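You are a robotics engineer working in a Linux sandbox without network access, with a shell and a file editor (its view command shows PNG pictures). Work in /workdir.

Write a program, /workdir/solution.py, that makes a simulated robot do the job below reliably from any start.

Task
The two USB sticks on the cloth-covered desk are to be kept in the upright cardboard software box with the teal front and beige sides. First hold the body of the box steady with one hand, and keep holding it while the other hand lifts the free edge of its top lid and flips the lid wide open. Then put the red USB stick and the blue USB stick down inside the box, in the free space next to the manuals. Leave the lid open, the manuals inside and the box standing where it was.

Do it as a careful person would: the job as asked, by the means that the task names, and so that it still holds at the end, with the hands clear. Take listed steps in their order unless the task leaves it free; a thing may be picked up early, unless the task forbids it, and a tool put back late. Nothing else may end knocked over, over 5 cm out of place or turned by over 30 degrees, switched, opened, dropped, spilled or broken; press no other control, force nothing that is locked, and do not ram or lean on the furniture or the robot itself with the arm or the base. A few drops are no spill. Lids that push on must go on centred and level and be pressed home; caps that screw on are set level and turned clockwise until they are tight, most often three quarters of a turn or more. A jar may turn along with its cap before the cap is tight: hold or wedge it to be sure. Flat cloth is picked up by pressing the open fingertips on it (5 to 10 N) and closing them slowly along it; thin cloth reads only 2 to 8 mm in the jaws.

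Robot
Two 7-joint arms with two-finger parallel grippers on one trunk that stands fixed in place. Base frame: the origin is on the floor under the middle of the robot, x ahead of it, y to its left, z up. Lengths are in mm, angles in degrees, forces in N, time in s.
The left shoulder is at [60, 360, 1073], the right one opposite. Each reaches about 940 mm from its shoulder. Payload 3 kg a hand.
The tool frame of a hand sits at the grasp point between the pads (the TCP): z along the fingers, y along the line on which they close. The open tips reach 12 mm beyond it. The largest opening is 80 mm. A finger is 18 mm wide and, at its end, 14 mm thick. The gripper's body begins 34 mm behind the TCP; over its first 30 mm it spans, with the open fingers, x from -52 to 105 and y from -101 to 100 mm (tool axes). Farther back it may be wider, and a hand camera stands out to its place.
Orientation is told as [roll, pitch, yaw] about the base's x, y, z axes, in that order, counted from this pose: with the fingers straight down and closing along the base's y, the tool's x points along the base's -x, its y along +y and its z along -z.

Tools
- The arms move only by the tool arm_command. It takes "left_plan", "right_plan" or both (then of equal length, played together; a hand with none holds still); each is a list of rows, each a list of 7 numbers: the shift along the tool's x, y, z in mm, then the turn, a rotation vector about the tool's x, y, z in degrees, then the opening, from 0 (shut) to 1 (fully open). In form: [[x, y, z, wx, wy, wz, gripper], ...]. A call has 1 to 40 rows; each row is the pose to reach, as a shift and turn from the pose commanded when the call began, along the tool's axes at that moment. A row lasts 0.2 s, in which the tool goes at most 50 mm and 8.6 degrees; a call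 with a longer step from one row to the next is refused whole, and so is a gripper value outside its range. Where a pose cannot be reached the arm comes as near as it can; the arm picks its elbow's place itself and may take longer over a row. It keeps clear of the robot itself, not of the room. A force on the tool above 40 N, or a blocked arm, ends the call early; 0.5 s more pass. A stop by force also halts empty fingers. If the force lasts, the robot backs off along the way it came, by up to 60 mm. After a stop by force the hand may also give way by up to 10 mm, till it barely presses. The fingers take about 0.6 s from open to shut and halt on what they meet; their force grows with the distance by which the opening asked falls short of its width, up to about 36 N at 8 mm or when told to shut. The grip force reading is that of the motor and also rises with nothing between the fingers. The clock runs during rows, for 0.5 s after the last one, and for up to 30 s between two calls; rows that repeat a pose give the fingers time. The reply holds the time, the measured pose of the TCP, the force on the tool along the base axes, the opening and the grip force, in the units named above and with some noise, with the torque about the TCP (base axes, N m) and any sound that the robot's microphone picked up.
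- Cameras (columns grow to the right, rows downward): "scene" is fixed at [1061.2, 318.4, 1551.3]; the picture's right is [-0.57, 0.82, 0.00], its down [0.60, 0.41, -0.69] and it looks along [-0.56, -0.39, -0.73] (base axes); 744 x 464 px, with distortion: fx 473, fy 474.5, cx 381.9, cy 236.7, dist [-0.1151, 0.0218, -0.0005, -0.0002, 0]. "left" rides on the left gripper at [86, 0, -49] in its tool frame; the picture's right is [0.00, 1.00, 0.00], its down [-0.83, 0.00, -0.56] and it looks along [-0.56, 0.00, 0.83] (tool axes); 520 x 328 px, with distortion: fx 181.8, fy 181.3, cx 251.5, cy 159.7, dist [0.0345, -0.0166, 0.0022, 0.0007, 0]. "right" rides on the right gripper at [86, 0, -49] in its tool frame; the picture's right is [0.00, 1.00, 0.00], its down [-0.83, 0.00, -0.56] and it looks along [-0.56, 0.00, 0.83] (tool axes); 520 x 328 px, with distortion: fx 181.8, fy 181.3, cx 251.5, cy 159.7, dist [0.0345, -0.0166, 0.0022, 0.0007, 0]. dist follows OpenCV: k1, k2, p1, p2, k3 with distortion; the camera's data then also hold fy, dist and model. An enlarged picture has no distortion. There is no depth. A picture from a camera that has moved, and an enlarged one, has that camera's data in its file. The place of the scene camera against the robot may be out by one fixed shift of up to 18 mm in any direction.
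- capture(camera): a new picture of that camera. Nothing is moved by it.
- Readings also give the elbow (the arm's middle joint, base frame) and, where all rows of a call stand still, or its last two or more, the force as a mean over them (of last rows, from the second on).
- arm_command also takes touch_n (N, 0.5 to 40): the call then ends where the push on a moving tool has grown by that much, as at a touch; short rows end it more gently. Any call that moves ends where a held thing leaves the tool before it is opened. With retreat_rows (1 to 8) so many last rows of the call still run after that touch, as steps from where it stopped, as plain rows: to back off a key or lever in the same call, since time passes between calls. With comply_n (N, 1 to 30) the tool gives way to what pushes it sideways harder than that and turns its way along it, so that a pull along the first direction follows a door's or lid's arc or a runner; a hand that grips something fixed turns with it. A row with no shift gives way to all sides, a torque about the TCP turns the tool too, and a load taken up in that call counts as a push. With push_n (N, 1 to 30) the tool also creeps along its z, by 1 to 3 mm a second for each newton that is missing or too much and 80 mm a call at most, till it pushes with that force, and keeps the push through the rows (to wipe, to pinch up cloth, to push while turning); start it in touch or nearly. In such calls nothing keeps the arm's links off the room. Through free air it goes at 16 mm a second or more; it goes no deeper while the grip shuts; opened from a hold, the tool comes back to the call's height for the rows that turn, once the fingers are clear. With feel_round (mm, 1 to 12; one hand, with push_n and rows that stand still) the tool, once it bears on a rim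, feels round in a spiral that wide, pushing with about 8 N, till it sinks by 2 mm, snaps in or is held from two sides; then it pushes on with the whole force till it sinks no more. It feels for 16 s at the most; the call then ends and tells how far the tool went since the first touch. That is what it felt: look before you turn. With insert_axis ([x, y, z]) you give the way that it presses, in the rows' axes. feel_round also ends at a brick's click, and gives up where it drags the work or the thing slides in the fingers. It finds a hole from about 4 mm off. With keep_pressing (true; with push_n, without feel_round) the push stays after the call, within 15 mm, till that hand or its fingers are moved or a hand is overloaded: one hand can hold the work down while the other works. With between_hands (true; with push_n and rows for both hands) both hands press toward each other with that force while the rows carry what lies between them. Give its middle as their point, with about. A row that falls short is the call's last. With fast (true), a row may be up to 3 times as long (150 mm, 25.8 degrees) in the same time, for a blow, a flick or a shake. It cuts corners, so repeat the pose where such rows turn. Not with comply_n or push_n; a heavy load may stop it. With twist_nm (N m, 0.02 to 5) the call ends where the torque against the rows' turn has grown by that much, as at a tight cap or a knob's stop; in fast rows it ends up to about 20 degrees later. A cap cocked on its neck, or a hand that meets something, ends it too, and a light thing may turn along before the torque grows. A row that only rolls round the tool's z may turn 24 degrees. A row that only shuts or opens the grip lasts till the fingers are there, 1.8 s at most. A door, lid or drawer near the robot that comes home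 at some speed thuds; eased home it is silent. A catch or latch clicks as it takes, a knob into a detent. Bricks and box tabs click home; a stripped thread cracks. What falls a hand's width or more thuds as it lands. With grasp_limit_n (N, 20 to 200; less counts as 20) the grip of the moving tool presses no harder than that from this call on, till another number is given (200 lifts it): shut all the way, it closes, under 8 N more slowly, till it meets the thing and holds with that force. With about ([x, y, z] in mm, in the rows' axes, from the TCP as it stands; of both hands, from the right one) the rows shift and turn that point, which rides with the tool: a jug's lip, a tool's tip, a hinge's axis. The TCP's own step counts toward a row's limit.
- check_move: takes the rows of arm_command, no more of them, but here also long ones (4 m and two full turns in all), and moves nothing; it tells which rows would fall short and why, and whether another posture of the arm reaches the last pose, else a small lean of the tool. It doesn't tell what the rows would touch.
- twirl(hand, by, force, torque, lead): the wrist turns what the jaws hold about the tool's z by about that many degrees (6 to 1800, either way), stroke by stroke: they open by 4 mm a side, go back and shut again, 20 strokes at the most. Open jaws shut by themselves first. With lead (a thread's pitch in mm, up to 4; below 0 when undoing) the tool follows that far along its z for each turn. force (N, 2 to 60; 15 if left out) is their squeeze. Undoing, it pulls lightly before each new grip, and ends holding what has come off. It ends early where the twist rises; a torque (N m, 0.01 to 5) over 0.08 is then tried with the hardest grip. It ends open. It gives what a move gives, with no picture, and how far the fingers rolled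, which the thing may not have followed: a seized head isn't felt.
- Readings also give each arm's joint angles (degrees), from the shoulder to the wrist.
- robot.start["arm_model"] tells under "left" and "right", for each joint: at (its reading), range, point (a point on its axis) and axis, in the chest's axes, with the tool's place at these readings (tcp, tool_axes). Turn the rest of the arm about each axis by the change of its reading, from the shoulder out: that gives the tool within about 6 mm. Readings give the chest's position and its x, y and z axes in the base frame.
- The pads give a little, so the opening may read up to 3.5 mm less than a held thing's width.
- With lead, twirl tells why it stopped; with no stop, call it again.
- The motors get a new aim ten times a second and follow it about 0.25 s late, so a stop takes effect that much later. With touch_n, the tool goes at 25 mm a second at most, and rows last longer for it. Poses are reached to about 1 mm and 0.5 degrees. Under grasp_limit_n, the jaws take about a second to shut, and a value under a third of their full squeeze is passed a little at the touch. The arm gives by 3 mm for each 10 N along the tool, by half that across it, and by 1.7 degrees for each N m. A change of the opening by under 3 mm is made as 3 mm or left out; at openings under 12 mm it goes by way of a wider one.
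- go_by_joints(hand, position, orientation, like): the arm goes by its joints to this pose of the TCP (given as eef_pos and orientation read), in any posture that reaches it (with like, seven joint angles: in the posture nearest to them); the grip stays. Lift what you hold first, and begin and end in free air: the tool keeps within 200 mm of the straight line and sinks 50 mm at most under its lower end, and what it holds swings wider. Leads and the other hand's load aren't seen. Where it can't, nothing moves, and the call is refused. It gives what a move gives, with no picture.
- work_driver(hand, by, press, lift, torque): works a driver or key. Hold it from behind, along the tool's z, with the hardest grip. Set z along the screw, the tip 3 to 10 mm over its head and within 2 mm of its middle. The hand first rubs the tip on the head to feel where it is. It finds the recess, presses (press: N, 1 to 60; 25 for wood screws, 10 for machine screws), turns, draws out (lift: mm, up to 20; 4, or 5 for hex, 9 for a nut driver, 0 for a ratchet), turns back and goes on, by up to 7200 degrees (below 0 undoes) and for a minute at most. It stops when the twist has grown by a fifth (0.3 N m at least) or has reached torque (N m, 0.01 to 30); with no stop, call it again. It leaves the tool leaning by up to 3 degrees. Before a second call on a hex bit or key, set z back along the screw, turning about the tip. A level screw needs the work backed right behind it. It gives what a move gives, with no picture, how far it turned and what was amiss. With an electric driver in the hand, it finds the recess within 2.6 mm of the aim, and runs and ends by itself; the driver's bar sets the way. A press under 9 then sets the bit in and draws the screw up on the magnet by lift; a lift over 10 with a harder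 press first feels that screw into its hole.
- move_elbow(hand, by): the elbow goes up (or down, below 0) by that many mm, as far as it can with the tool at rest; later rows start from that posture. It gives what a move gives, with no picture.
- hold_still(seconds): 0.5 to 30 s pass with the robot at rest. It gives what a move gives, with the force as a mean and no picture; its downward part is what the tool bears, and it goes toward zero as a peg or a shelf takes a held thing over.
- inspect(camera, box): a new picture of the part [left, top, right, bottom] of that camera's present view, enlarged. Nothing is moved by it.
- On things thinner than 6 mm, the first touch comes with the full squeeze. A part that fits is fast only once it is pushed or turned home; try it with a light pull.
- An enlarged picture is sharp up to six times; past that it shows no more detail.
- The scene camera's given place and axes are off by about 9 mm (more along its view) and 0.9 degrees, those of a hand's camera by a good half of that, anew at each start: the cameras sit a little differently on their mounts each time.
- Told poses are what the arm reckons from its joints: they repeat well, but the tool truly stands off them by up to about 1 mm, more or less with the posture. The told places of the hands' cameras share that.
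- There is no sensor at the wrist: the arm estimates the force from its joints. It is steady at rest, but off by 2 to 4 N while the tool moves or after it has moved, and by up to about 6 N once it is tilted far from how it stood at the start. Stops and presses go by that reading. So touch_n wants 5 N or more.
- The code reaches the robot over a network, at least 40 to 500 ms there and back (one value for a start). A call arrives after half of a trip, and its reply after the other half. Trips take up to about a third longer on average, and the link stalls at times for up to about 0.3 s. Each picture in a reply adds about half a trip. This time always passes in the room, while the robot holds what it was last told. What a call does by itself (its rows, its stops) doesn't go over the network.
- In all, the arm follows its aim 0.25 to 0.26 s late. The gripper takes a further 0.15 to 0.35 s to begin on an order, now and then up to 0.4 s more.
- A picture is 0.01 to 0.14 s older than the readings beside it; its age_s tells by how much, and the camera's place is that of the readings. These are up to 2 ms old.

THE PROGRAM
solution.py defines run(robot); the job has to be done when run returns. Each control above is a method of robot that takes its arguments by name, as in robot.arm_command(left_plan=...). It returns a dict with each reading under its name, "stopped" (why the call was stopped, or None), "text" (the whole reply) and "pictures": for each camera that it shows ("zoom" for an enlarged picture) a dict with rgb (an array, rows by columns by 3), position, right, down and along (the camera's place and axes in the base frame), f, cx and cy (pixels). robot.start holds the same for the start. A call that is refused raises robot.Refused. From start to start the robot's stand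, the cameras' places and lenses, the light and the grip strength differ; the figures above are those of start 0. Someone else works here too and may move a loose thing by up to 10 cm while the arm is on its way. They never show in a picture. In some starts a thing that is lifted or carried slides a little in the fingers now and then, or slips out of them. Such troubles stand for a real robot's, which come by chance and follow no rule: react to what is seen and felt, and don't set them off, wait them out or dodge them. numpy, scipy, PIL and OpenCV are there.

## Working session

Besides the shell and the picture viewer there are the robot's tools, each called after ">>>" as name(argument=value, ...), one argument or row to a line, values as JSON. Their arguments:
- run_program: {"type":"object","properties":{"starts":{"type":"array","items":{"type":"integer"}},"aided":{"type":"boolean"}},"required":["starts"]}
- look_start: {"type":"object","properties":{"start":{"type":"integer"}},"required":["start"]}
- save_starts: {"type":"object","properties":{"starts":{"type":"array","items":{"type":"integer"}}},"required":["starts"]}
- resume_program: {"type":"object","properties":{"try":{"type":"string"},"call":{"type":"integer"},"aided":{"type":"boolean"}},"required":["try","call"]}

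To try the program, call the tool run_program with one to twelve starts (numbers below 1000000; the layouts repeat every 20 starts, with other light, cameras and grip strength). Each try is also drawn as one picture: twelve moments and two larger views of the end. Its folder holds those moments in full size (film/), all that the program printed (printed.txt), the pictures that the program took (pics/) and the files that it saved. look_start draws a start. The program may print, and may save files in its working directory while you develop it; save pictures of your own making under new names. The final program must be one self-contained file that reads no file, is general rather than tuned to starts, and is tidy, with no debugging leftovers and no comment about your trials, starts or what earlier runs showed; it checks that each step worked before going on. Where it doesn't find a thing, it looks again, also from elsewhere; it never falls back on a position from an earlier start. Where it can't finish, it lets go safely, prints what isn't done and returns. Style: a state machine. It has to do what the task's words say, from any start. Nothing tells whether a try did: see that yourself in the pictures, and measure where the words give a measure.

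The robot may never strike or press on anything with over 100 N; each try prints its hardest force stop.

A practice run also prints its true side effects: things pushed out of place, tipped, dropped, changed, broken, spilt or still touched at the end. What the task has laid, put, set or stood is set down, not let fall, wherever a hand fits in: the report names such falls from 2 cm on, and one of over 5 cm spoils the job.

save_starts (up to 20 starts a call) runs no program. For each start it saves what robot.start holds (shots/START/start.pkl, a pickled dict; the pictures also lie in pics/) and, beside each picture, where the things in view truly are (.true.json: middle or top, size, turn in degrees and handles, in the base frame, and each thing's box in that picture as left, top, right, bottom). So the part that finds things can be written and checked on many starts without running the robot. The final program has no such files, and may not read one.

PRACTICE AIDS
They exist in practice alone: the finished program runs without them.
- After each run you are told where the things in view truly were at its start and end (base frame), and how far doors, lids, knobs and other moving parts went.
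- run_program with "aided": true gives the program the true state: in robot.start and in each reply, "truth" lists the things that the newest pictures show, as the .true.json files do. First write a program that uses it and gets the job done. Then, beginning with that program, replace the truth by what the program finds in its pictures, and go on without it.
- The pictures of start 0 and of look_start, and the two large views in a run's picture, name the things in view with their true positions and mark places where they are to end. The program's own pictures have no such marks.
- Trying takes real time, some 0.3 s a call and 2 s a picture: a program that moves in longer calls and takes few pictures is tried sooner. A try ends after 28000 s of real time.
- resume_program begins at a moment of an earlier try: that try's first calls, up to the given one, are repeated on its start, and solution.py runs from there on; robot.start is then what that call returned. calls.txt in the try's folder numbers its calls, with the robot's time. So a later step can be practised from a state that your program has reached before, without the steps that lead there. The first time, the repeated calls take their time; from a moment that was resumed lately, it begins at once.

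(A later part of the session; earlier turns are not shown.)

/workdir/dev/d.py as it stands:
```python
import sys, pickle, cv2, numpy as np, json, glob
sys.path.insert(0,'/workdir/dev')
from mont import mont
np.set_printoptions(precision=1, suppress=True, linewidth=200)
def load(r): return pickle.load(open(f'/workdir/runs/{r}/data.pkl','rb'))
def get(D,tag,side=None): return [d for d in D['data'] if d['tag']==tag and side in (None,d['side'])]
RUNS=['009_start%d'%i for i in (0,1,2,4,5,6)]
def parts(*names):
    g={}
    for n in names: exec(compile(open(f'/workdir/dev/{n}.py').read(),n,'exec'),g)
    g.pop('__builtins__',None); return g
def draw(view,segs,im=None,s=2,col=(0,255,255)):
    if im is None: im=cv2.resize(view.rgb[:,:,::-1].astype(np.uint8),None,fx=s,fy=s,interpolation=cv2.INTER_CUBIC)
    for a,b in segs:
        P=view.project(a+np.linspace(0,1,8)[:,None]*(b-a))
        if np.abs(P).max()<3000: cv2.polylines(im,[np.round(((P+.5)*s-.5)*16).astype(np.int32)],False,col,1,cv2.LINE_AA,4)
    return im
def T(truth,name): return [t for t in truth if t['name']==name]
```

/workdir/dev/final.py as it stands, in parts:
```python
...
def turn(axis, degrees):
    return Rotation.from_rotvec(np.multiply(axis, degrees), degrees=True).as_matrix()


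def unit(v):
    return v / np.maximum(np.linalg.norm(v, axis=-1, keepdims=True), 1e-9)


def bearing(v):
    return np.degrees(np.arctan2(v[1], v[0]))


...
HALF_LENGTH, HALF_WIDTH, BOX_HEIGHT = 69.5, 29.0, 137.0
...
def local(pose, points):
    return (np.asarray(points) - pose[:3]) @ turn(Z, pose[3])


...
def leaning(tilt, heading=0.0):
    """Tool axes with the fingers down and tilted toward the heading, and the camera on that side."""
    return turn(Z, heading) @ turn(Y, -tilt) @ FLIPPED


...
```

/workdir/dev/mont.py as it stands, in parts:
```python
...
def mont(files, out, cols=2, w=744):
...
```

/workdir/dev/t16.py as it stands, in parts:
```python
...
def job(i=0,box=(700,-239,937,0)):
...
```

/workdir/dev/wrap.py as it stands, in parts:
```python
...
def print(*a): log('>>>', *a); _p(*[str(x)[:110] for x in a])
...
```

```bash
cd /workdir; cat dev/p1.py dev/p3.py dev/p4.py
```

```text
# ---------------------------------------------------------------- pictures

class View:
    """A picture together with the camera that took it; eye replaces the camera's told place."""

    def __init__(self, picture, eye=None):
        self.rgb = np.asarray(picture["rgb"], np.float32)
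        self.soft = cv2.GaussianBlur(self.rgb, (0, 0), 0.7)
        self.log = np.log(self.soft + 10)
        self.size = np.array(self.rgb.shape[1::-1])
        self.eye = np.array(picture["position"] if eye is None else eye, float)
        self.axes = np.column_stack([picture["right"], picture["down"], picture["along"]]).astype(float)
        self.focal = np.array([picture["f"], picture.get("fy", picture["f"])], float)
        self.centre = np.array([picture["cx"], picture["cy"]], float)
        self.dist = np.array(picture.get("dist", np.zeros(5)), float)

    def project(self, points):
        """Pixels of the points; those far out of the field of view land outside the picture."""
        local = (np.asarray(points) - self.eye) @ self.axes
        flat = local[..., :2] / np.maximum(local[..., 2:], 1e-3)
        x, y = flat[..., 0], flat[..., 1]
        k1, k2, p1, p2, k3 = self.dist
        r2 = np.minimum(x * x + y * y, np.sum((0.6 * self.size / self.focal) ** 2))
        gain = 1 + r2 * (k1 + r2 * (k2 + r2 * k3))
        x, y = np.clip(x, -3, 3), np.clip(y, -3, 3)
        bent = np.stack([x * gain + 2 * p1 * x * y + p2 * (r2 + 2 * x * x),
                         y * gain + 2 * p2 * x * y + p1 * (r2 + 2 * y * y)], -1)
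        return np.where(local[..., 2:] > 1, bent * self.focal + self.centre, -1e4)

    def ray(self, pixels):
        pixels = np.asarray(pixels, float)
        bent = (pixels.reshape(-1, 1, 2) - self.centre) / self.focal
        flat = cv2.undistortPoints(bent, np.eye(3), self.dist).reshape(pixels.shape)
        return unit(flat @ self.axes[:, :2].T + self.axes[:, 2])

    def at_height(self, pixels, height):
        rays = self.ray(pixels)
        return self.eye + rays * (height - self.eye[2]) / np.minimum(rays[..., 2:], -1e-3)

    def scale_at(self, point):
        """Pixels to a millimetre."""
        return self.focal[0] / np.linalg.norm(point - self.eye)

    def shows(self, pixels, border=1):
        return np.all((pixels >= border) & (pixels <= self.size - 1 - border), -1)

    def match(self, colour):
        """How well each pixel has the named colour, from 0 to 1."""
        return COLOURS[colour](self.log[..., 0] - self.log[..., 1], self.log[..., 1] - self.log[..., 2])


def ramp(value, low, high):
    return np.clip((value - low) / (high - low), 0, 1)


# Colours by the logarithms of red over green and of green over blue, which shade leaves alone.
COLOURS = {
    "teal": lambda rg, gb: ramp(rg, -0.12, -0.3) * ramp(abs(gb + 0.03), 0.33, 0.2),
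    "beige": lambda rg, gb: ramp(gb, 0.12, 0.22) * ramp(abs(rg - 0.15), 0.3, 0.2),
    "red": lambda rg, gb: ramp(rg - np.maximum(gb, 0), 0.3, 0.7),
    "blue": lambda rg, gb: ramp(gb, -0.1, -0.35) * ramp(rg, 0.0, -0.2),
}


def sample(image, pixels):
    """The image at the pixels, zero outside it."""
    flat = np.asarray(pixels, np.float32).reshape(-1, 2)
    padded = np.resize(flat, (-(-len(flat) // 1024), 1024, 2))
    values = cv2.remap(np.asarray(image, np.float32), padded, None, cv2.INTER_LINEAR)
    return values.reshape(-1, *image.shape[2:])[:len(flat)].reshape(pixels.shape[:-1] + image.shape[2:])


def blobs(mask, least):
    """Pixels of the connected patches of a mask, the largest first."""
    count, labels, stats, _ = cv2.connectedComponentsWithStats(mask.astype(np.uint8))
    order = sorted(range(1, count), key=lambda i: -stats[i, cv2.CC_STAT_AREA])
    return [np.argwhere(labels == i)[:, ::-1].astype(float) for i in order[:20] if stats[i, cv2.CC_STAT_AREA] >= least]


def climb(score, start, spread, rounds=10, count=300):
    """Searches round start for the best score, which takes one guess to a row."""
    random = np.random.default_rng(0)
    best, mean, shape = np.array(start, float), np.array(start, float), np.diag(np.square(spread, dtype=float))
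    for _ in range(rounds):
        guesses = np.vstack([best, random.multivariate_normal(mean, shape, count)])
        scores = score(guesses)
        elite = guesses[np.argsort(-scores)[:count // 10]]
        best, mean, shape = elite[0], elite.mean(0), 0.3 * shape + np.cov(elite.T)
    return best, scores.max()


def find_edges(view, segments, reach):
    """Cuts the segments into pieces and seeks the strongest edge beside each.

    Gives for each piece its segment, its place on that, the pixel of the edge, its normal and its strength.
    """
    lengths = np.linalg.norm(np.diff(view.project(segments), axis=1)[:, 0], axis=1)
    counts = np.clip(np.round(lengths / 16), 1, 8).astype(int)
    index = np.repeat(np.arange(len(segments)), counts)
    part = np.concatenate([(np.arange(n) + 0.5) / n for n in counts])
    along = part[:, None] + np.linspace(-0.35, 0.35, 7) / counts[index, None]
    pixels = view.project(segments[index, :1] + along[..., None] * np.diff(segments, axis=1)[index])
    normal = unit(pixels[:, -1] - pixels[:, 0])[:, ::-1] * [1, -1]
    offsets = np.arange(-reach - 1.5, reach + 1.6, 0.5)
    across = pixels[:, None] + offsets[:, None, None] * normal[:, None, None]
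    profile = sample(view.soft, across).mean(2)
    profile = profile / (profile.mean((1, 2), keepdims=True) + 10)
    slope = np.linalg.norm(profile[:, 4:] - profile[:, :-4], axis=-1)
    offsets = offsets[2:-2]
    peaks = (slope[:, 1:-1] >= slope[:, :-2]) & (slope[:, 1:-1] > slope[:, 2:])
    merit = peaks * np.minimum(slope[:, 1:-1], 0.5) * np.exp(-(offsets[1:-1] / reach) ** 2)
    rows, peak = np.arange(len(index)), merit.argmax(1) + 1
    before, top, after = (slope[rows, peak + step] for step in (-1, 0, 1))
    offset = offsets[peak] + 0.25 * np.clip((after - before) / np.maximum(2 * top - before - after, 1e-6), -1, 1)
    strength = ramp(top, 0.03, 0.15) * (merit.max(1) > 0)
    keep = view.shows(across).all((1, 2)) & (lengths[index] > 3)
    return [v[keep] for v in (index, part, pixels[:, 3] + offset[:, None] * normal, normal, strength)]


def fit_edges(views, model, start, spread, reaches):
    """Fits the segments model(values, view) to the edges in the views.

    spread tells how far the values may lie from start. Gives the values and the share of the edges that fits.
    """
    values = start = np.array(start, float)

    def gaps(guess):
        out = []
        for view, (index, part, pixel, normal, _) in zip(views, found):
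            a, b = model(guess, view, values)[index].swapaxes(0, 1)
            out.append(np.sum((view.project(a + part[:, None] * (b - a)) - pixel) * normal, 1))
        return np.concatenate(out)

    for reach in reaches:
        found = [find_edges(view, model(values, view, values), reach) for view in views]
        weight = np.concatenate([f[-1] for f in found])
        if len(weight) < 4:
            return values, 0.0
        fit = least_squares(lambda v: np.r_[gaps(v) * weight, (v - start) / spread * 0.3], values,
                            loss="cauchy", f_scale=reach / 4, x_scale=spread, max_nfev=20).x
        share = np.mean((np.abs(gaps(fit)) < 0.6 * reach) * weight)
        values = fit
    return values, share


# The border between a finger's dark pad and its light body, in tool axes from the pad's face.
PAD_BORDER = outline((7.9, 9.6, 10.9), (8.3, 9.4, -4.9), (8.7, 8.1, -5.2), (-8.9, 8.2, -5.0))


def camera_place(view, tcp, axes, opening):
    """Where a hand's camera truly sits, in tool axes, by where it sees its own fingers; and how well they fit."""
    brightness = view.log.mean(-1)
    along = np.linspace(0.1, 0.9, 6)[:, None]
    border = PAD_BORDER + Y * opening / 2
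    top, back = (a + along * (b - a) for a, b in border[[0, 2]])
    points = np.array([top + 1.2 * Y, top + 3 * Y, top - 1.2 * Y, top - 5 * Y, back + 1.2 * Y, back - 1.2 * Y])

    def contrast(shifts):
        total = 0
        for side in (1, -1):
            seen = sample(brightness, view.project(tcp + (points * [1, side, 1] - shifts[:, None, None]) @ axes.T))
            light, dark = seen[:, :2].reshape(len(seen), -1), seen[:, 2:4].reshape(len(seen), -1)
            total += np.minimum(light.min(1) - dark.max(1), 0.7) - light.std(1) - dark.std(1)
            total += np.minimum(seen[:, 4] - seen[:, 5], 0.4).mean(1)
        return total

    shifts = grid(*[np.arange(-18, 18.1, 1.5)] * 3)
    rough, _ = climb(contrast, shifts[contrast(shifts).argmax()], [1.5] * 3, rounds=5)
    both = np.concatenate([border, border * [1, -1, 1]])
    shift, share = fit_edges([view], lambda v, *_: tcp + (both - v) @ axes.T, rough, np.full(3, 3.0), (3, 2, 2))
    return (view.eye - tcp) @ axes + shift, share


# ---------------------------------------------------------------- the sticks
# Only the coloured body is sought: the origin in its middle, x along it, y across its broad face.

STICK = np.array([20.7, 9.2, 5.0])       # half sizes of the body
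PLUG = 12.0                              # the metal plug stands out this far at one end
ROUNDING = 2.0
GRAZING = 0.27                           # a face seen at a flatter slope mirrors the desk and shows no colour
PINCH = np.array([0.0, 0.0, 7.0])        # where the pads press on it, in tool axes
HUES = {"red": (1, -1, 0), "blue": (-1, 0, 1)}


def stick_outline(centre, axes, view, about_centre, about_axes):
    """The outline of the rounded body; which edges form it is settled at the pose "about"."""
    core = STICK - ROUNDING
    eye = (view.eye - about_centre) @ about_axes
    least = GRAZING * np.linalg.norm(eye)
    edges = []
    for (a, b, c), i, j in product(((0, 1, 2), (1, 2, 0), (2, 0, 1)), (-1, 1), (-1, 1)):
        if (i * eye[b] > least) != (j * eye[c] > least):
            edge = np.array([-core, core])
            edge[:, b], edge[:, c] = i * core[b], j * core[c]
            if a == 1 and j * eye[c] > least:
                edge[:, b] = 0           # the plug may hide the far half of this end
            outward = unit(np.cross(edge[1] - edge[0], eye - edge[0]))
            edges.append(edge + ROUNDING * outward * np.sign(outward @ edge[0]))
    return centre + np.array(edges) @ axes.T


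def silhouette(view, colour, point):
    """The view reduced to the stick's hue, without the print that a stick at that point would show."""
    brush = np.ones((2 * int(1.6 * view.scale_at(point)) + 1,) * 2)
    pure, bright = (cv2.morphologyEx(image @ np.float32(HUES[colour]), cv2.MORPH_CLOSE, brush) for image in (view.log, view.soft))
    plain = copy(view)
    plain.soft = 100 + np.dstack([60 * np.clip(pure, -0.2, 0.8), 1.5 * bright])
    return plain


def lying(pose, on_edge, slope=0.0):
    return pose[:3], turn(Z, pose[3]) @ turn(Y, slope) @ turn(X, 90 * on_edge)


def stick_likeness(views, colour, on_edge):
    """A score of how much the views look like the stick lying at given poses."""
    length, width, height = STICK[[0, 2, 1]] if on_edge else STICK
    inside = grid(np.linspace(3 - length, length - 3, 7), [2.5 - width, 0, width - 2.5], [height - 1.5])
    beside = grid(np.linspace(-length, length, 5), [-width - 5.5, width + 5.5], [0])
    beyond = grid([-length - 5.5, length + 5.5], [-4, 4], [0])
    maps = [view.match(colour) for view in views]

    def score(poses):
        total = np.zeros(len(poses))
        for view, seen in zip(views, maps):
            on, side, end = (sample(seen, view.project(placed(poses, p))) for p in (inside, beside, beyond))
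            ends = np.minimum(on[:, :6].mean(1), on[:, -6:].mean(1))
            shown = view.shows(view.project(poses[:, :3]))
            total += np.maximum((on.mean(1) + ends) / 2 - side.mean(1) - end.mean(1), -0.1) - 0.1 * shown
        return total

    return score


def search_stick(views, colour, heights):
    """Poses at which the stick may lie, as (score, pose, on edge), the likeliest first."""
    scores = [stick_likeness(views, colour, on_edge) for on_edge in (False, True)]
    found = []
    for view in views:
        mask = cv2.morphologyEx((view.match(colour) > 0.4).astype(np.uint8), cv2.MORPH_CLOSE, np.ones((3, 3)))
        for blob in blobs(mask, 12):
            middle = blob.mean(0)
            flat = view.at_height(blob, heights.mean())[:, :2]
            long = np.linalg.eigh(np.cov(flat.T))[1][:, 1]
            centres = np.array([view.at_height(middle, h) for h in heights])
            guesses = np.c_[centres, np.full(len(heights), bearing(long))]
            for on_edge, score in enumerate(scores):
                values = score(guesses)
                if values.max() > 0.1:
                    pose, value = climb(score, guesses[values.argmax()], [2, 2, 3, 6], rounds=4, count=100)
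                    found.append((value, pose, bool(on_edge)))
    return sorted(found, key=lambda f: -f[0])


def measure_stick(views, colour, guess, on_edge):
    """The pose of the lying stick from its outline, and the share of the outline that fits.

    It is taken to lie level, unless it fits much better propped up at one end.
    """
    def model(values, view, about):
        return stick_outline(*lying(values, on_edge, values[4]), view, *lying(about, on_edge, about[4]))

    def fit(slope):
        values, share = fit_edges(plain, model, [*guess, slope], np.array([5, 5, 8, 10, 5 if slope else 0.1]), reaches)
        return values[:4], share - 0.1 * bool(slope)

    plain = [silhouette(view, colour, guess[:3]) for view in views]
    reaches = np.maximum(np.array([7, 4, 2, 1.3]) * views[0].scale_at(guess[:3]), 2)
    level = fit(0)
    return level if level[1] > 0.8 else max(level, fit(-15), fit(15), key=lambda found: found[1])
def measure_held(view, colour, hand_pose, last):
    """How the stick sits in the fingers, as its centre and axes in tool axes; None if it is not seen there."""
    point, axes = hand_pose
    centre, body = last

    def held(values):
        pivot = turn(Y, values[3])
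        return pivot @ (centre + values[:3] - PINCH) + PINCH, pivot @ body

    def model(values, view, about):
        (now, now_axes), (then, then_axes) = held(values), held(about)
        return stick_outline(point + axes @ now, axes @ now_axes, view, point + axes @ then, axes @ then_axes)

    def fit(slide, pivot):
        start, spread = [*slide * body[:, 0], pivot], np.array([3, 2, 3, 3 if pivot else 0.1])
        return fit_edges([plain], model, start, spread, (24, 14, 7, 4, 3))

    # The camera sees a small pivot poorly, so one is only accepted where no slide explains the picture.
    plain = silhouette(view, colour, point)
    best = fit(0, 0)
    for pivots in ([0], [-12, 12, -25, 25, -40, 40]):
        if best[1] < 0.65:
            best = max(best, *(fit(*start) for start in product((0, -7, 7), pivots)), key=lambda found: found[1])
    return held(best[0]) if best[1] > 0.5 else None


# ---------------------------------------------------------------- obstacles

def raised_points(views, rows, ground):
    """Points of whatever stands on the ground, by how details shift between views; only the upper rows are used."""
    levels = ground + np.r_[20 - ground, -500, -300, -200, -140, -100, -70, -40, -20, -10, np.arange(-4, 64, 4), np.arange(64, 140, 8)]
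    details = [view.soft / (cv2.GaussianBlur(view.soft, (0, 0), 6).mean(-1, keepdims=True) + 25) for view in views]
    details = [detail - cv2.GaussianBlur(detail, (0, 0), 3) for detail in details]
    pixels = grid(np.arange(rows), np.arange(60, views[0].size[0] - 60))[:, ::-1].reshape(rows, -1, 2)
    clouds = []
    for view, detail in zip(views, details):
        rays, own = view.ray(pixels), sample(detail, pixels)
        fall = rays / np.minimum(rays[..., 2:], -0.1)
        costs = np.zeros((len(levels), *pixels.shape[:2]))
        for cost, level in zip(costs, levels):
            for other, image in zip(views, details):
                if other is not view:
                    seen = other.project(view.eye + fall * (level - view.eye[2]))
                    cost += cv2.GaussianBlur(np.abs(sample(image, seen) - own).mean(-1), (0, 0), 1.5) / (len(views) - 1)
                    cost += 9 * ~(other.shows(seen, 3) & (seen[..., 1] < rows))
        least, height = costs.min(0), levels[costs.argmin(0)]
        flat = costs[levels <= ground + 4].min(0)
        rival = np.where(np.abs(levels[:, None, None] - height) > 16, costs, 9).min(0)
        texture = cv2.GaussianBlur(np.abs(own).mean(-1), (0, 0), 1)
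        sure = (least < 0.6 * np.minimum(np.minimum(flat, rival), texture)) & (flat - least > 0.008)
        sure &= (costs[levels == ground][0] < 4) & (height >= ground + 12) & (height < levels[-1])
        slope = np.hypot(*np.linalg.norm(np.gradient(sample(view.soft, pixels), axis=(0, 1)), axis=-1))
        sure &= slope > 0.6 * cv2.dilate(slope, np.ones((9, 9)))
        clouds.append((view.eye + fall * (height[..., None] - view.eye[2]))[sure])
    confirmed = [cloud[KDTree(np.vstack(clouds[:i] + clouds[i + 1:])).query(cloud)[0] < 5] for i, cloud in enumerate(clouds)]
    return np.unique(np.round(np.vstack(confirmed) / 3), axis=0) * 3


def hand_parts(opening):
    """The hand as cuboids in tool axes, each by two opposite corners."""
    finger = np.array([[(-9.5, 0, -5), (9.5, 14, 12)], [(-10.5, 0, -13), (10.5, 20, -5)], [(-10.5, 0, -34), (10.5, 26, -13)]])
    body = [[(-21, -102, -110), (21, 102, -34)], [(-30, -50, -110), (30, 50, -55)], [(-53, -18, -82), (-21, 18, -42)],
            [(21, -8, -98), (90, 8, -62)], [(74, -18, -84), (112, 18, -46)],
            [(-35, -110, -160), (35, 110, -100)], [(-46, -46, -260), (46, 46, -108)]]
    finger = finger + Y * opening / 2
    return np.concatenate([finger, finger * [1, -1, 1], body])


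def headroom(obstacles, pose, opening, margin):
    """How far the hand can sink from the pose until it comes within the margin of an obstacle; below 0 if it is too low."""
    point, axes = pose
    parts = hand_parts(opening)
    up = np.where(np.abs(axes[2]) < 1e-6, 1e-6, axes[2])
    middle = (parts.mean(1)[:, None] - (obstacles - point) @ axes) / up
    half = (np.ptp(parts, axis=1)[:, None] / 2 + margin) / np.abs(up)
    enter, leave = (middle - half).max(-1), (middle + half).min(-1)
    return enter[enter < leave].min(initial=1000)
```

```bash
cd /workdir; cat dev/p2.py; cat dev/wrap.py dev/t16.py dev/x5.py dev/lg.sh dev/sub.py
```

```text
# ---------------------------------------------------------------- the box
# Its own axes: the origin in the middle of its top, x along it toward the lid's teal stripe, y out of the teal front.

HALF_LENGTH, HALF_WIDTH, BOX_HEIGHT = 69.5, 29.0, 137.0
STRIPE = 47.5                            # where the lid's teal stripe begins


def cuboid_edges(low, high, eye):
    """The edges of a cuboid that an eye, given in the cuboid's axes, can see."""
    bounds = np.array([low, high], float)
    facing = np.array([eye < bounds[0], eye > bounds[1]])
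    edges = []
    for (a, b, c), i, j in product(((0, 1, 2), (1, 2, 0), (2, 0, 1)), (0, 1), (0, 1)):
        if facing[i, b] or facing[j, c]:
            edge = bounds.copy()
            edge[:, b], edge[:, c] = bounds[i, b], bounds[j, c]
            edges.append(edge)
    return np.array(edges)


def local(pose, points):
    return (np.asarray(points) - pose[:3]) @ turn(Z, pose[3])


def box_patches():
    """Patches of the shut box and just beside it: points, outward normal, colour and weight."""
    length, width, upper = np.linspace(-62, 62, 7), np.linspace(-23, 23, 3), np.linspace(-80, -8, 4)
    beside = np.r_[grid([-79, 79], [HALF_WIDTH], upper), grid(length, [19], [0]), grid(length, [HALF_WIDTH], [-147])]
    round_stripe = np.r_[grid([60], [-37], [0]), grid([78], width, [0])]
    return [(grid(length, [HALF_WIDTH], upper), Y, "teal", 2.0), (beside, Y, "teal", -1.0),
            (grid([55, 64], width, [0]), Z, "teal", 1.0), (round_stripe, Z, "teal", -0.5),
            (grid(np.linspace(-62, 42, 6), width, [0]), Z, "beige", 1.0),
            (grid(length, [HALF_WIDTH + 8], [0]), Z, "beige", -0.3),
            (grid([-HALF_LENGTH], width, np.linspace(-125, -10, 5)), -X, "beige", 0.7)]


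def box_likeness(views):
    """A score of how much the views look like the shut box at given poses."""
    maps = [{c: cv2.GaussianBlur(v.match(c), (0, 0), 1.2) for c in ("teal", "beige")} for v in views]
    patches = box_patches()

    def score(poses):
        total = np.zeros(len(poses))
        for points, normal, colour, weight in patches:
            world = placed(poses, points)
            outward = placed(poses, normal)[:, 0] - poses[:, :3]
            for view, colours in zip(views, maps):
                facing = ramp(np.sum(unit(view.eye - world.mean(1)) * outward, 1), 0.05, 0.35)
                pixels = view.project(world)
                seen = sample(colours[colour], pixels) - (0.3 * view.shows(pixels) if weight > 0 else 0)
                total += weight * facing * seen.mean(1)
        return total

    return score


def search_box(views):
    """The likeliest pose of the shut box, sought along the rays through teal patches; and its score."""
    score = box_likeness(views)
    guesses = []
    for view in views:
        for blob in blobs(cv2.blur(view.match("teal"), (3, 3)) > 0.5, 25)[:8]:
            centres = view.eye + np.arange(120, 1300, 20)[:, None] * view.ray(blob.mean(0))
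            for yaw, patch in product(range(-45, 46, 15), ([0, HALF_WIDTH, -45], [60, 0, 0])):
                tops = centres - turn(Z, yaw) @ patch
                guesses += [[*top, yaw] for top in tops if 350 < top[0] < 950 and 750 < top[2] < 1100]
    if not guesses:
        return None, 0.0
    guesses = np.array(guesses)
    starts = guesses[np.argsort(-score(guesses))[:4]]
    return max((climb(score, start, [15, 15, 15, 8], count=200) for start in starts), key=lambda found: found[1])


def shut_box_edges(pose, view, about):
    edges = cuboid_edges([-HALF_LENGTH, -HALF_WIDTH, -BOX_HEIGHT], [HALF_LENGTH, HALF_WIDTH, 0], local(about, view.eye))
    stripe = outline((STRIPE, -HALF_WIDTH, 0), (STRIPE, HALF_WIDTH, 0))
    return placed(pose, np.r_[edges, stripe]).reshape(-1, 2, 3)


def open_box_edges(pose, *_):
    """The inner side of the rim, which stands out most from above."""
    corners = np.array([(-1, -1, 0), (1, -1, 0), (1, 1, 0), (-1, 1, 0), (-1, -1, 0)]) * [HALF_LENGTH - 1.2, HALF_WIDTH - 1.2, 0]
    return placed(pose, outline(*corners)).reshape(-1, 2, 3)


def top_pattern(view, poses):
    """Light and dark over the top and the lid of the open box at each pose, as a unit vector."""
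    points = grid(np.linspace(-76, 76, 20), np.linspace(-60, 32, 24), [0])
    seen = sample(cv2.GaussianBlur(view.log.mean(-1), (0, 0), 2), view.project(placed(poses, points)))
    return unit(seen - seen.mean(1, keepdims=True))


def measure_box(view, last, pattern=None, height_known=True):
    """The pose of the box in one close view, near its last pose or wherever it has been moved; or None.

    The box is taken to be shut unless the pattern of its open top is given.
    """
    edges = shut_box_edges if pattern is None else open_box_edges
    score = box_likeness([view]) if pattern is None else lambda poses: top_pattern(view, poses) @ pattern

    def fit(guess):
        pose, share = fit_edges([view], edges, guess, np.array([5, 5, 1 if height_known else 8, 3]), (9, 6, 4, 2.5, 2))
        if pattern is not None:
            share *= ramp(score(pose)[0], 0.5, 0.85)
        return pose, share * (not height_known or abs(pose[2] - last[2]) < 6)

    best = fit(last)
    if best[1] < 0.75:
        guesses = last + grid(*[np.arange(-120, 121, 10)] * 2, [0], [-20, -10, 0, 10, 20])
        rough, _ = climb(score, guesses[score(guesses).argmax()], [8, 8, 1 if height_known else 10, 4])
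        farther = (1, 0.98, 1.02) if height_known else np.arange(0.85, 1.16, 0.05)
        fits = [fit(np.r_[view.eye + (rough[:3] - view.eye) * far, rough[3]]) for far in farther]
        best = max([best] + fits, key=lambda found: found[1])
    return best[0] if best[1] >= 0.6 else None


def lid_corners(angle):
    edge = 2 * HALF_WIDTH * np.array([np.cos(np.radians(angle)), np.sin(np.radians(angle))]) - [HALF_WIDTH, 0]
    return np.array([(-HALF_LENGTH, -HALF_WIDTH, 0), (-HALF_LENGTH, *edge), (HALF_LENGTH, *edge), (HALF_LENGTH, -HALF_WIDTH, 0)])


def lid_angle(view, pose):
    """How far the lid stands open, seen from above; None if its outline is not found."""
    def model(values, *_):
        return placed(pose + [values[1], values[2], 0, 0], outline(*lid_corners(values[0]))).reshape(-1, 2, 3)

    def covered(angle):
        """How much the lid's place at that angle looks like plain card."""
        a, b, c, d = placed(pose, lid_corners(angle))[0]
        across = grid(np.linspace(0.1, 0.8, 8), np.linspace(0.1, 0.9, 9))
        pixels = view.project(a + across[:, :1] * (d - a) + across[:, 1:] * (b - a))
        dark, usual = np.percentile(sample(brightness, pixels), [15, 60])
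        return sample(beige, pixels).mean() * ramp(dark / (usual + 1), 0.2, 0.75)

    beige, brightness = view.match("beige"), cv2.GaussianBlur(view.rgb.mean(-1), (0, 0), 2)
    fits = [fit_edges([view], model, [angle, 0, 0], np.array([10, 0.5, 0.5]), (8, 4, 2)) for angle in range(0, 171, 10)]
    values, share = max(fits, key=lambda found: found[1] * covered(found[0][0]))
    return values[0] if share > 0.5 else None


def find_gap(view, pose):
    """The middle of the dark gap beside the manuals, across the box; None if there is none to take a stick."""
    across, along = np.arange(-HALF_WIDTH + 1, HALF_WIDTH - 0.9, 0.5), np.linspace(-50, 50, 21)
    pixels = view.project(placed(pose, grid(along, across, [-4]))[0])
    profile = np.median(sample(view.soft.mean(-1), pixels).reshape(len(along), -1), 0)
    runs, count = ndimage.label(profile < 0.55 * np.percentile(profile, 80))
    widest = max((across[runs == i + 1] for i in range(count)), key=len, default=across[:1])
    return widest.mean() if 15 < np.ptp(widest) < 40 else None


def gap_floor(view, pose, gap):
    """The floor of the gap as a picture, one pixel to the millimetre."""
    along, across = np.arange(-58, 59), gap + np.arange(-6, 7)
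    pixels = view.project(placed(pose, grid(along, across, [20 - BOX_HEIGHT]))[0])
    return sample(cv2.GaussianBlur(view.rgb, (0, 0), 1.5), pixels).reshape(len(along), len(across), 3)


def floor_change(before, after):
    """How much lighter, in any colour, some stick-sized part of the gap's floor has become."""
    light = np.median(after + 2) / np.median(before + 2)
    return ndimage.uniform_filter(after - light * ndimage.maximum_filter(before, (7, 7, 1)), (8, 5, 1)).max()


def box_points(pose, angle, gap):
    """Points all over the rim of the open box, the manuals and the lid."""
    length = np.linspace(-HALF_LENGTH, HALF_LENGTH, 29)
    rim = np.r_[grid(length, [-HALF_WIDTH, HALF_WIDTH], [0]), grid(length[[0, -1]], np.linspace(-HALF_WIDTH, HALF_WIDTH, 13), [0])]
    manuals = grid(length, np.linspace(2 * gap + HALF_WIDTH, HALF_WIDTH, 8), [-6])
    lid = np.concatenate([np.linspace(*lid_corners(angle)[:2] * [0, 1, 1], 13) + x * X for x in length])
    return placed(pose, np.r_[rim, manuals, lid])[0]




# ---- development wrapper
import pickle, time as _t, sys as _s
np.set_printoptions(precision=1, suppress=True, linewidth=250)
_LOG = open('log.txt', 'w'); _DATA = []; _p = print; _JOB = [None]; _KNOWN = {}
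def log(*a): _p(*a, file=_LOG, flush=True)
def print(*a): log('>>>', *a); _p(*[str(x)[:110] for x in a])
def _state():
    f = _s._getframe(); names = []
    while f:
        if isinstance(f.f_locals.get('self'), Job): names.append(f.f_code.co_name)
        f = f.f_back
    return '.'.join(names[-2::-1])
_call = Link.call
def _logged(self, name, **a):
    j = _JOB[0]; st = _state()
    rep = _call(self, name, **a); r = self.readings
    if name in ('capture', 'inspect'):
        pic = list(rep['pictures'].values())[0]
        _DATA.append(dict(tag=st, colour=j.colour, side=a['camera'], cam=pic, truth=rep.get('truth'), box=j.box, stick=None if j.stick is None else j.stick.pose, read={k: v for k, v in r.items() if k not in ('pictures', 'truth', 'arm_model', 'text')}))
        log(f'  [{len(_DATA) - 1}] {st} {name} {a["camera"]}')
        for t in rep.get('truth') or []:
            if t['name'] in ('usb stick', 'software box'):
                key = (t['name'], *[round(v / 4) for v in t['centre']])
                if not any(k[0] == t['name'] and np.abs(np.subtract(v, t['centre'])).max() < 3 for k, v in _KNOWN.items()):
                    _KNOWN[key] = t['centre']; log('        TRUE', t['name'], t['centre'], t['yaw'], t['tilt'])
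    elif name == 'check_move':
        log('       CHECK_MOVE', rep['text'][:200])
    else:
        s = a.get('hand') or ('left' if 'left_plan' in a else 'right')
        log(f't={r["time_s"]:.1f} {st} {name[:2]} {s[0]}', np.array(r[s + '_eef_pos']), np.round(r[s + '_orientation']).astype(int), 'F', np.round(r[s + '_contact_force']).astype(int), 'o', r[s + '_opening'], 'e', np.round(r[s + '_elbow']).astype(int), 'STOP ' + rep['stopped'][:90] if rep['stopped'] else '', rep.get('heard', ''))
    return rep
Link.call = _logged
def _spy(name, show):
    f = globals()[name]
    def g(*a, **k):
        t = _t.process_time(); out = f(*a, **k); log('      ', name, show(out), '%.1fs' % (_t.process_time() - t)); return out
    globals()[name] = g
for _n in ('search_box', 'measure_box', 'lid_angle', 'find_gap', 'measure_stick', 'floor_change'): _spy(_n, lambda o: str(o).replace('array', '').replace('np.float', 'f'))
_spy('search_stick', lambda o: [(round(float(s), 2), p.round().astype(int).tolist(), e) for s, p, e in o[:6:2]])
_spy('measure_held', lambda o: o and (o[0], np.degrees(np.arctan2(o[1][2, 0], o[1][0, 0])).round(1)))
_spy('raised_points', len)
_pg = Job.choose
def choose(self):
    _DATA.append(dict(tag='obstacles', points=self.obstacles, stick=self.stick.pose, on_edge=self.stick.on_edge, box=self.box))
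    t = _t.process_time(); out = _pg(self); p = self.plan
    log('       PLAN', self.stick, p.grasp, p.route[1], p.shift and p.shift[-1].pose, '%.1fs' % (_t.process_time() - t))
    _p('plan', self.stick.pose.round(), 'edge' * self.stick.on_edge, *vars(p.grasp).values(), p.shift[-1].pose.round() if p.shift else ''); return out
Job.choose = choose
def run(robot):
    _JOB[0] = j = Job(robot)
    try: j.run()
    finally:
        pickle.dump(dict(start=robot.start, data=_DATA, mount={h.side: h.camera.eye for h in (j.left, j.right)}), open('data.pkl', 'wb'))
        _p('t', j.link.readings['time_s'])
from d import *
import time
exec(open('/workdir/dev/final.py').read())
class Fake:
    class Refused(Exception): pass
def job(i=0,box=(700,-239,937,0)):
    r=Fake(); r.start=pickle.load(open(f'/workdir/shots/{i}/start.pkl','rb')); j=Job(r)
    j.box=np.array(box,float); j.lid=163; j.gap=-17.7; j.link.readings=dict(r.start)
    j.link.readings.update({'left_eef_pos':[box[0]+60,box[1]+280,997],'left_joint angles':[12.4,43,21.5,79.3,-38.3,42.6,-129.6],'right_eef_pos':[520,-560,1200],'right_joint angles':[43.6,-22.4,-56.7,111.0,-18.7,82.3,-188.4]})
    b=j.box[:3]
    books=grid(np.arange(-87,108,6.5),np.arange(-96.5,135,6.6),[-137])+b
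    m=grid(np.arange(-55,56,5),np.arange(-30,31,5)); h=1-(m[:,0]/58)**2-(m[:,1]/32)**2; mouse=np.c_[m,-187+36*np.sqrt(np.maximum(h,0))][h>.1]+b+[-23,294,0]
    keys=grid(np.arange(-20,150,8),np.arange(479,700,8),[-167])+b
    j.obstacles=np.vstack([books,mouse,keys]); return j
if __name__=='__main__':
  for box in ((700,-239,937,0),(650,-289,937,0)):
    j=job(0,box)
    for off in ((159,239,-182,0),(-81,419,-182,0)):
        j.stick=Stick(j.box+off,False); t=time.time(); g,(above,q)=j.plan_grasp(); print(g,above[0],q,'%.1f'%(time.time()-t))
        j.link.readings['left_joint angles']=q
        ins,(a2,q2)=j.plan_insertion(j.left,g,g.held(j.stick)); print('  ',ins,a2[0],q2,[p[0]-j.box[:3] for p in j.insertion_poses(ins,g,g.held(j.stick))])
        for x in np.linspace(0,1,7): p,A,_,_=j.left.arm.forward(q+x*(q2-q)); print('        ',p-j.box[:3],round(headroom(box_points(j.box,163,-17.7),(p,A),19,30)),end='')
        print()

import os as _os
_rng = np.random.default_rng(int.from_bytes(_os.urandom(4), 'little')); _done = Counter()
_ins = Job.insert
def insert(self):
    h = self.carrier
    if _done[self.colour] < 1:
        _done[self.colour] += 1
        far, near, entry, inside = self.insertion_poses(self.insertion, self.grasp, self.held)
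        kind = _rng.choice(['top', 'lid', 'near', 'far'], p=[.4, .2, .25, .15]) if self.colour == 'red' else _rng.choice(['top', 'near', 'far'])
        _p('DROP', kind)
        if kind != 'far': h.go(near)
        if kind in ('top', 'lid'): h.go((entry[0] + [0, 16 if kind == 'top' else -14, 35], entry[1]), (entry[0] + [0, 16 if kind == 'top' else -14, 12], entry[1]), step=20)
        h.grip(35); h.grip(0)
        raise Trouble('dropped')
    return _ins(self)
Job.insert = insert
#!/bin/bash
grep -v "^  \[" /workdir/runs/$1/log.txt | sed -E 's/\.(go|move|send|grip|look|confirm)//g; s/ +/ /g' | cut -c1-${2:-175}
def sub(f, a, b):
    s=open(f).read(); assert s.count(a)==1, (f, a, s.count(a)); open(f,'w').write(s.replace(a,b))
```

```bash
cd /workdir; dev/lg.sh 021_start15 190 | tail -90
```

```text
 raised_points 1703 2.3s
 PLAN Stick(pose=array([567.7, 179.5, 758.5, 0.1]), on_edge=False) Grasp(side='left', quarter=0, tilt=28, skew=0, roll=0, behind=10) [ 142. 9.3 -121.4 146.1 -10.4 12.8 -148.2] None 0.2s
 CHECK_MOVE every row is in reach
t=597.7 pick.travel ar l [557.9 178.7 998.5] [ -1 28 180] F [ 0 -2 -1] o 79.8 e [ 112 334 1394] 
t=604.8 pick ar l [557.9 178.8 837.5] [ 0 28 -180] F [1 1 0] o 35.5 e [ 250 340 1338] 
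 measure_stick (([569. , 178.9, 756.5, 0. ]), f32(1.0)) 0.0s
t=607.7 pick ar l [559.9 178.9 791.4] [ 0 28 180] F [ 2 -1 1] o 35.5 e [ 283 340 1311] 
 TRUE usb stick [512.0, 215.0, 755.0] -90.0 90
 measure_stick (([569. , 178.9, 756.5, 0. ]), f32(0.0)) 0.1s
>>> pick: the blue stick is no longer where it was
t=610.5 find_stick.scan.travel ar l [558.8 179.1 998.4] [ 0 28 180] F [2 0 1] o 35.5 e [ 111 333 1394] 
 CHECK_MOVE every row is in reach
t=612.0 find_stick.scan.travel ar l [532.5 245.5 998.6] [ 0 25 160] F [ 2 -2 1] o 35.5 e [ 76 357 1399] 
t=612.8 find_stick.scan ar l [532.7 245.7 998. ] [ 0 25 161] F [0 0 1] o 35.5 e [ 76 356 1399] 
t=614.2 find_stick.scan ar l [468.8 215.6 998. ] [ 0 25 160] F [1 0 0] o 35.5 e [ 21 363 1397] 
t=615.5 find_stick.scan ar l [498.6 149.8 998.7] [ 0 25 160] F [2 2 0] o 35.5 e [ 68 338 1399] 
 search_stick [] 0.0s
 CHECK_MOVE every row is in reach
t=617.5 find_stick.scan.travel ar l [657. 148.3 998.2] [ 0 25 156] F [ 1 -1 2] o 35.5 e [ 196 323 1368] 
t=618.4 find_stick.scan ar l [655.6 148. 999. ] [ 0 25 156] F [1 0 0] o 35.5 e [ 194 323 1368] 
t=619.7 find_stick.scan ar l [590.3 121.9 999.1] [ 0 25 156] F [0 1 1] o 35.5 e [ 152 323 1384] 
t=621.1 find_stick.scan ar l [615.5 56.6 997.6] [ 0 25 156] F [1 1 1] o 35.5 e [ 190 304 1367] 
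 search_stick [] 0.0s
 CHECK_MOVE every row is in reach
t=623.0 find_stick.scan.travel ar l [523.3 152.4 998.3] [ 0 25 150] F [ 1 -1 0] o 35.5 e [ 89 336 1397] 
t=623.9 find_stick.scan ar l [523.1 152.5 998.5] [ 0 25 150] F [ 0 -1 0] o 35.5 e [ 89 336 1397] 
t=625.3 find_stick.scan ar l [455.5 133.9 998.8] [ 0 25 151] F [0 0 1] o 35.5 e [ 35 345 1398] 
t=626.6 find_stick.scan ar l [472.8 66. 998. ] [ 0 25 150] F [ 0 0 -1] o 35.5 e [ 77 321 1397] 
 search_stick [] 0.0s
 CHECK_MOVE every row is in reach
t=629.6 find_stick.scan.travel ar l [791.8 143.7 997.9] [ 0 25 160] F [1 0 2] o 35.5 e [ 296 330 1297] 
t=630.5 find_stick.scan ar l [791.3 142.1 997.4] [ 0 25 160] F [ 0 -1 1] o 35.5 e [ 295 330 1297] 
t=631.9 find_stick.scan ar l [727.3 113.3 998.4] [ 0 25 160] F [ 0 -1 -1] o 35.5 e [ 257 324 1331] 
t=633.3 find_stick.scan ar l [756.6 49.3 998.7] [ 0 25 160] F [0 0 2] o 35.5 e [ 288 296 1298] 
 search_stick [(0.23, [499, 217, 738, -170], True), (0.2, [498, 219, 745, -175], False)] 0.0s
 measure_stick (([ 488.4, 230.5, 724. , -179.5]), f32(0.48917162)) 0.3s
 measure_stick (([ 502.1, 216.4, 747.4, -168.7]), f32(0.5339846)) 0.3s
t=635.9 find_stick.scan.travel ar l [ 756.8 49. 1095.2] [ 0 25 160] F [ 1 -2 0] o 35.5 e [ 266 303 1320] 
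 CHECK_MOVE every row is in reach
t=637.9 find_stick.scan.travel ar l [ 672.2 -106.7 1097.4] [ 0 25 139] F [1 0 0] o 35.5 e [ 259 263 1313] 
t=639.2 find_stick.scan ar l [ 671.7 -106.6 999.4] [ 0 25 139] F [0 0 2] o 35.5 e [ 281 257 1290] 
t=640.5 find_stick.scan ar l [ 602.8 -111. 997.3] [ 0 25 140] F [ 0 -2 0] o 35.5 e [ 244 263 1324] 
t=641.9 find_stick.scan ar l [ 606.5 -181.9 998.9] [ 0 25 138] F [0 1 0] o 35.5 e [ 261 223 1291] 
 search_stick [] 0.0s
t=643.7 find_stick.scan.travel ar l [ 606.4 -182.1 1093.4] [ 0 25 138] F [0 0 1] o 35.5 e [ 243 235 1312] 
 CHECK_MOVE every row is in reach
t=645.3 find_stick.scan.travel ar l [ 541.8 -104. 1099.4] [ 0 25 132] F [0 0 1] o 35.5 e [ 171 289 1372] 
t=646.6 find_stick.scan ar l [ 541.9 -103.7 998.1] [ 0 25 132] F [0 0 1] o 35.5 e [ 211 276 1350] 
t=648.0 find_stick.scan ar l [472. -99.2 997.8] [ 0 25 132] F [ 2 -1 0] o 35.5 e [ 166 284 1372] 
t=649.4 find_stick.scan ar l [ 465.7 -170.7 999.1] [ 0 25 132] F [ 0 -1 2] o 35.5 e [ 192 251 1351] 
 search_stick [] 0.0s
t=651.2 find_stick.scan.travel ar l [ 466.1 -170.5 1095.1] [ 0 25 132] F [0 0 0] o 35.5 e [ 158 272 1372] 
 CHECK_MOVE every row is in reach
t=653.6 find_stick.scan.travel ar l [ 773.3 -88.1 1099.5] [ 0 25 144] F [-1 -1 0] o 35.5 e [ 316 234 1232] 
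t=655.1 find_stick.scan ar l [774. -86.3 997.9] [ 0 25 145] F [ 0 0 -1] o 35.5 e [ 323 235 1220] 
t=656.4 find_stick.scan ar l [702.6 -98.5 998.5] [ 0 25 144] F [0 0 0] o 35.5 e [ 289 247 1277] 
t=657.9 find_stick.scan ar l [ 714.7 -169. 998.1] [ 0 25 144] F [1 0 1] o 35.5 e [ 305 202 1220] 
 search_stick [(0.25, [1112, 36, 835, -154], True)] 0.0s
 measure_stick (([1111.7, 35.9, 834.5, -154.1]), 0.0) 0.0s
 measure_stick (([1111.7, 35.9, 834.5, -154.1]), 0.0) 0.0s
t=660.0 find_stick.scan.travel ar l [ 714.2 -168.8 1094. ] [ 0 25 144] F [0 0 1] o 35.5 e [ 296 202 1234] 
 CHECK_MOVE every row is in reach
t=663.9 find_stick.scan.travel ar l [ 634.5 391. 1099.5] [ 0 25 178] F [ 1 -1 0] o 35.5 e [ 104 361 1397] 
t=665.4 find_stick.scan ar l [638.1 391.3 997.9] [ 0 25 178] F [ 2 -1 0] o 35.5 e [ 158 366 1385] 
t=666.8 find_stick.scan ar l [585.3 342.9 998.5] [ 0 25 178] F [1 0 0] o 35.5 e [ 112 355 1395] 
t=668.1 find_stick.scan ar l [634.2 291.8 999.1] [ 0 25 178] F [0 0 0] o 35.5 e [ 157 351 1385] 
 search_stick [(0.52, [498, 213, 735, 179], True), (0.34, [506, 214, 752, 182], False)] 0.0s
 measure_stick (([509.2, 215.1, 748.6, 179.7]), f32(0.42930326)) 0.3s
 measure_stick (([496.3, 218.7, 734.7, 189.9]), f32(0.22776747)) 0.3s
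t=670.9 find_stick.scan.travel ar l [497.7 292.2 998.7] [ 0 25 178] F [1 0 0] o 35.5 e [ 30 351 1398] 
t=673.1 find_stick.scan.travel go l [497.8 394.1 998.7] [ 0 25 178] F [1 0 0] o 35.5 e [ 22 435 1389] 
t=674.0 find_stick.scan ar l [497.8 394.2 999. ] [ 0 25 178] F [ 1 -1 0] o 35.5 e [ 22 436 1388] 
t=675.3 find_stick.scan ar l [445.4 346. 997.2] [ 0 25 178] F [0 0 0] o 35.5 e [ -31 433 1378] 
t=676.7 find_stick.scan ar l [493.7 292.6 998.3] [ 0 25 177] F [0 1 1] o 35.5 e [ 37 409 1395] 
 search_stick [(0.71, [506, 219, 745, 179], True), (0.25, [511, 224, 771, 179], False)] 0.0s
 measure_stick (([505.9, 215. , 758.4, 180.5]), f32(1.0)) 0.1s
 measure_stick (([505.8, 220.3, 753.6, 180.5]), f32(0.59134114)) 0.2s
>>> find_stick: the left hand cannot reach its aim
>>> find_stick: the left hand cannot reach its aim
>>> find_stick: the left hand cannot reach its aim
>>> find_stick: the left hand cannot reach its aim
>>> find_stick: the left hand cannot reach its aim
>>> find_stick: the left hand cannot reach its aim
>>> find_stick: the left hand cannot reach its aim
>>> find_stick: the left hand cannot reach its aim
>>> find_stick: the left hand cannot reach its aim
>>> find_stick: the left hand cannot reach its aim
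>>> find_stick: the left hand cannot reach its aim
>>> find_stick: given up
>>> Not done: put the red stick in the box, put the blue stick in the box
```

```bash
cd /workdir; cat > dev/t38.py <<'E'
from t16 import *
j=job(15,(650,-239,937,0)); j.obstacles=np.empty((0,3))
def tryscan(target,tilt=25,heading=None,lift=0):
    hand = j.left if local(j.box, target)[1] > -60 else j.right
    outward = unit((target - hand.arm.pivots[0]) * [1, 1, 0])
    if heading is not None: outward=turn(Z,heading)@X
    axes, aside = leaning(tilt, bearing(outward)), np.cross(Z, outward)
    for back in range(55, 260, 40):
        middle = np.r_[target[:2], max(j.box[2] + 60, target[2] + 140)+lift] - back * outward
        poses = [(middle + shift, axes) for shift in (50 * aside, -50 * outward, -50 * aside)]
        route = j.route(hand, poses, j.box[2] - BOX_HEIGHT)
        if route: return back
    return 0
for y in range(450,-560,-70):
    print(y,[tryscan(np.array([x,y,755.])) for x in range(440,1000,50)])
E
cd dev; time python t38.py
```

```text
450 [0, 0, 55, 55, 55, 55, 55, 55, 55, 55, 55, 95]
380 [0, 0, 0, 55, 55, 55, 55, 55, 55, 55, 55, 55]
310 [0, 0, 0, 55, 55, 55, 55, 55, 55, 55, 55, 55]
240 [0, 0, 55, 55, 55, 55, 55, 55, 55, 55, 55, 95]
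170 [0, 0, 55, 55, 55, 55, 55, 55, 55, 55, 55, 95]
100 [0, 55, 55, 55, 55, 55, 55, 55, 55, 55, 55, 95]
30 [55, 55, 55, 55, 55, 55, 55, 55, 55, 55, 95, 135]
-40 [55, 55, 55, 55, 55, 55, 55, 55, 55, 55, 95, 135]
-110 [55, 55, 55, 55, 55, 55, 55, 55, 55, 95, 135, 175]
-180 [55, 55, 55, 55, 55, 55, 55, 55, 95, 135, 175, 215]
-250 [55, 55, 55, 55, 55, 55, 55, 95, 135, 175, 215, 255]
-320 [0, 0, 55, 55, 55, 55, 55, 55, 55, 55, 55, 95]
-390 [0, 0, 55, 55, 55, 55, 55, 55, 55, 55, 55, 55]
-460 [0, 0, 55, 55, 55, 55, 55, 55, 55, 55, 55, 95]
-530 [0, 0, 55, 55, 55, 55, 55, 55, 55, 55, 55, 95]
real	0m17.961s
user	0m17.912s
sys	0m0.112s
```

```bash
cd /workdir; cat dev/d.py dev/mont.py; grep -n "^  \[" runs/021_start15/log.txt | tail -42 | head -14
```

```text
import sys, pickle, cv2, numpy as np, json, glob
sys.path.insert(0,'/workdir/dev')
from mont import mont
np.set_printoptions(precision=1, suppress=True, linewidth=200)
def load(r): return pickle.load(open(f'/workdir/runs/{r}/data.pkl','rb'))
def get(D,tag,side=None): return [d for d in D['data'] if d['tag']==tag and side in (None,d['side'])]
RUNS=['009_start%d'%i for i in (0,1,2,4,5,6)]
def parts(*names):
    g={}
    for n in names: exec(compile(open(f'/workdir/dev/{n}.py').read(),n,'exec'),g)
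    g.pop('__builtins__',None); return g
def draw(view,segs,im=None,s=2,col=(0,255,255)):
    if im is None: im=cv2.resize(view.rgb[:,:,::-1].astype(np.uint8),None,fx=s,fy=s,interpolation=cv2.INTER_CUBIC)
    for a,b in segs:
        P=view.project(a+np.linspace(0,1,8)[:,None]*(b-a))
        if np.abs(P).max()<3000: cv2.polylines(im,[np.round(((P+.5)*s-.5)*16).astype(np.int32)],False,col,1,cv2.LINE_AA,4)
    return im
def T(truth,name): return [t for t in truth if t['name']==name]
import sys, cv2, numpy as np
def mont(files, out, cols=2, w=744):
    ims = []
    for f in files:
        im = cv2.imread(f) if isinstance(f, str) else f
        im = cv2.resize(im, (w, int(round(im.shape[0] * w / im.shape[1]))), interpolation=cv2.INTER_CUBIC if w > im.shape[1] else cv2.INTER_AREA)
        if isinstance(f, str): cv2.putText(im, '/'.join(f.split('/')[-3::2]), (5, 16), 0, 0.5, (0, 255, 255), 1)
        ims.append(im)
    h = max(i.shape[0] for i in ims)
    ims = [np.pad(i, ((0, h - i.shape[0]), (0, 0), (0, 0))) for i in ims]
    while len(ims) % cols: ims.append(ims[0] * 0)
    cv2.imwrite(out, np.vstack([np.hstack(ims[i:i + cols]) for i in range(0, len(ims), cols)]))
if __name__ == '__main__':
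    mont(sys.argv[3:], 'dev/m.png', int(sys.argv[1]), int(sys.argv[2]))
418:  [121] find_stick.scan capture left
420:  [122] find_stick.scan capture left
422:  [123] find_stick.recognise inspect left
428:  [124] find_stick.scan capture left
430:  [125] find_stick.scan capture left
432:  [126] find_stick.scan capture left
434:  [127] find_stick.recognise inspect left
437:  [128] find_stick inspect left
439:  [129] find_stick inspect left
447:  [131] pick inspect left
450:  [132] pick inspect left
458:  [133] find_stick.scan capture left
460:  [134] find_stick.scan capture left
462:  [135] find_stick.scan capture left
```

```bash
cd /workdir/dev; python - <<'E'
from d import *
D=load('021_start15')['data']
ims=[D[i]['cam']['rgb'][:,:,::-1].copy() for i in (131,132,133,134,135,136)]
mont(ims,'m.png',3,520)
E
```

```text
(no output)
```

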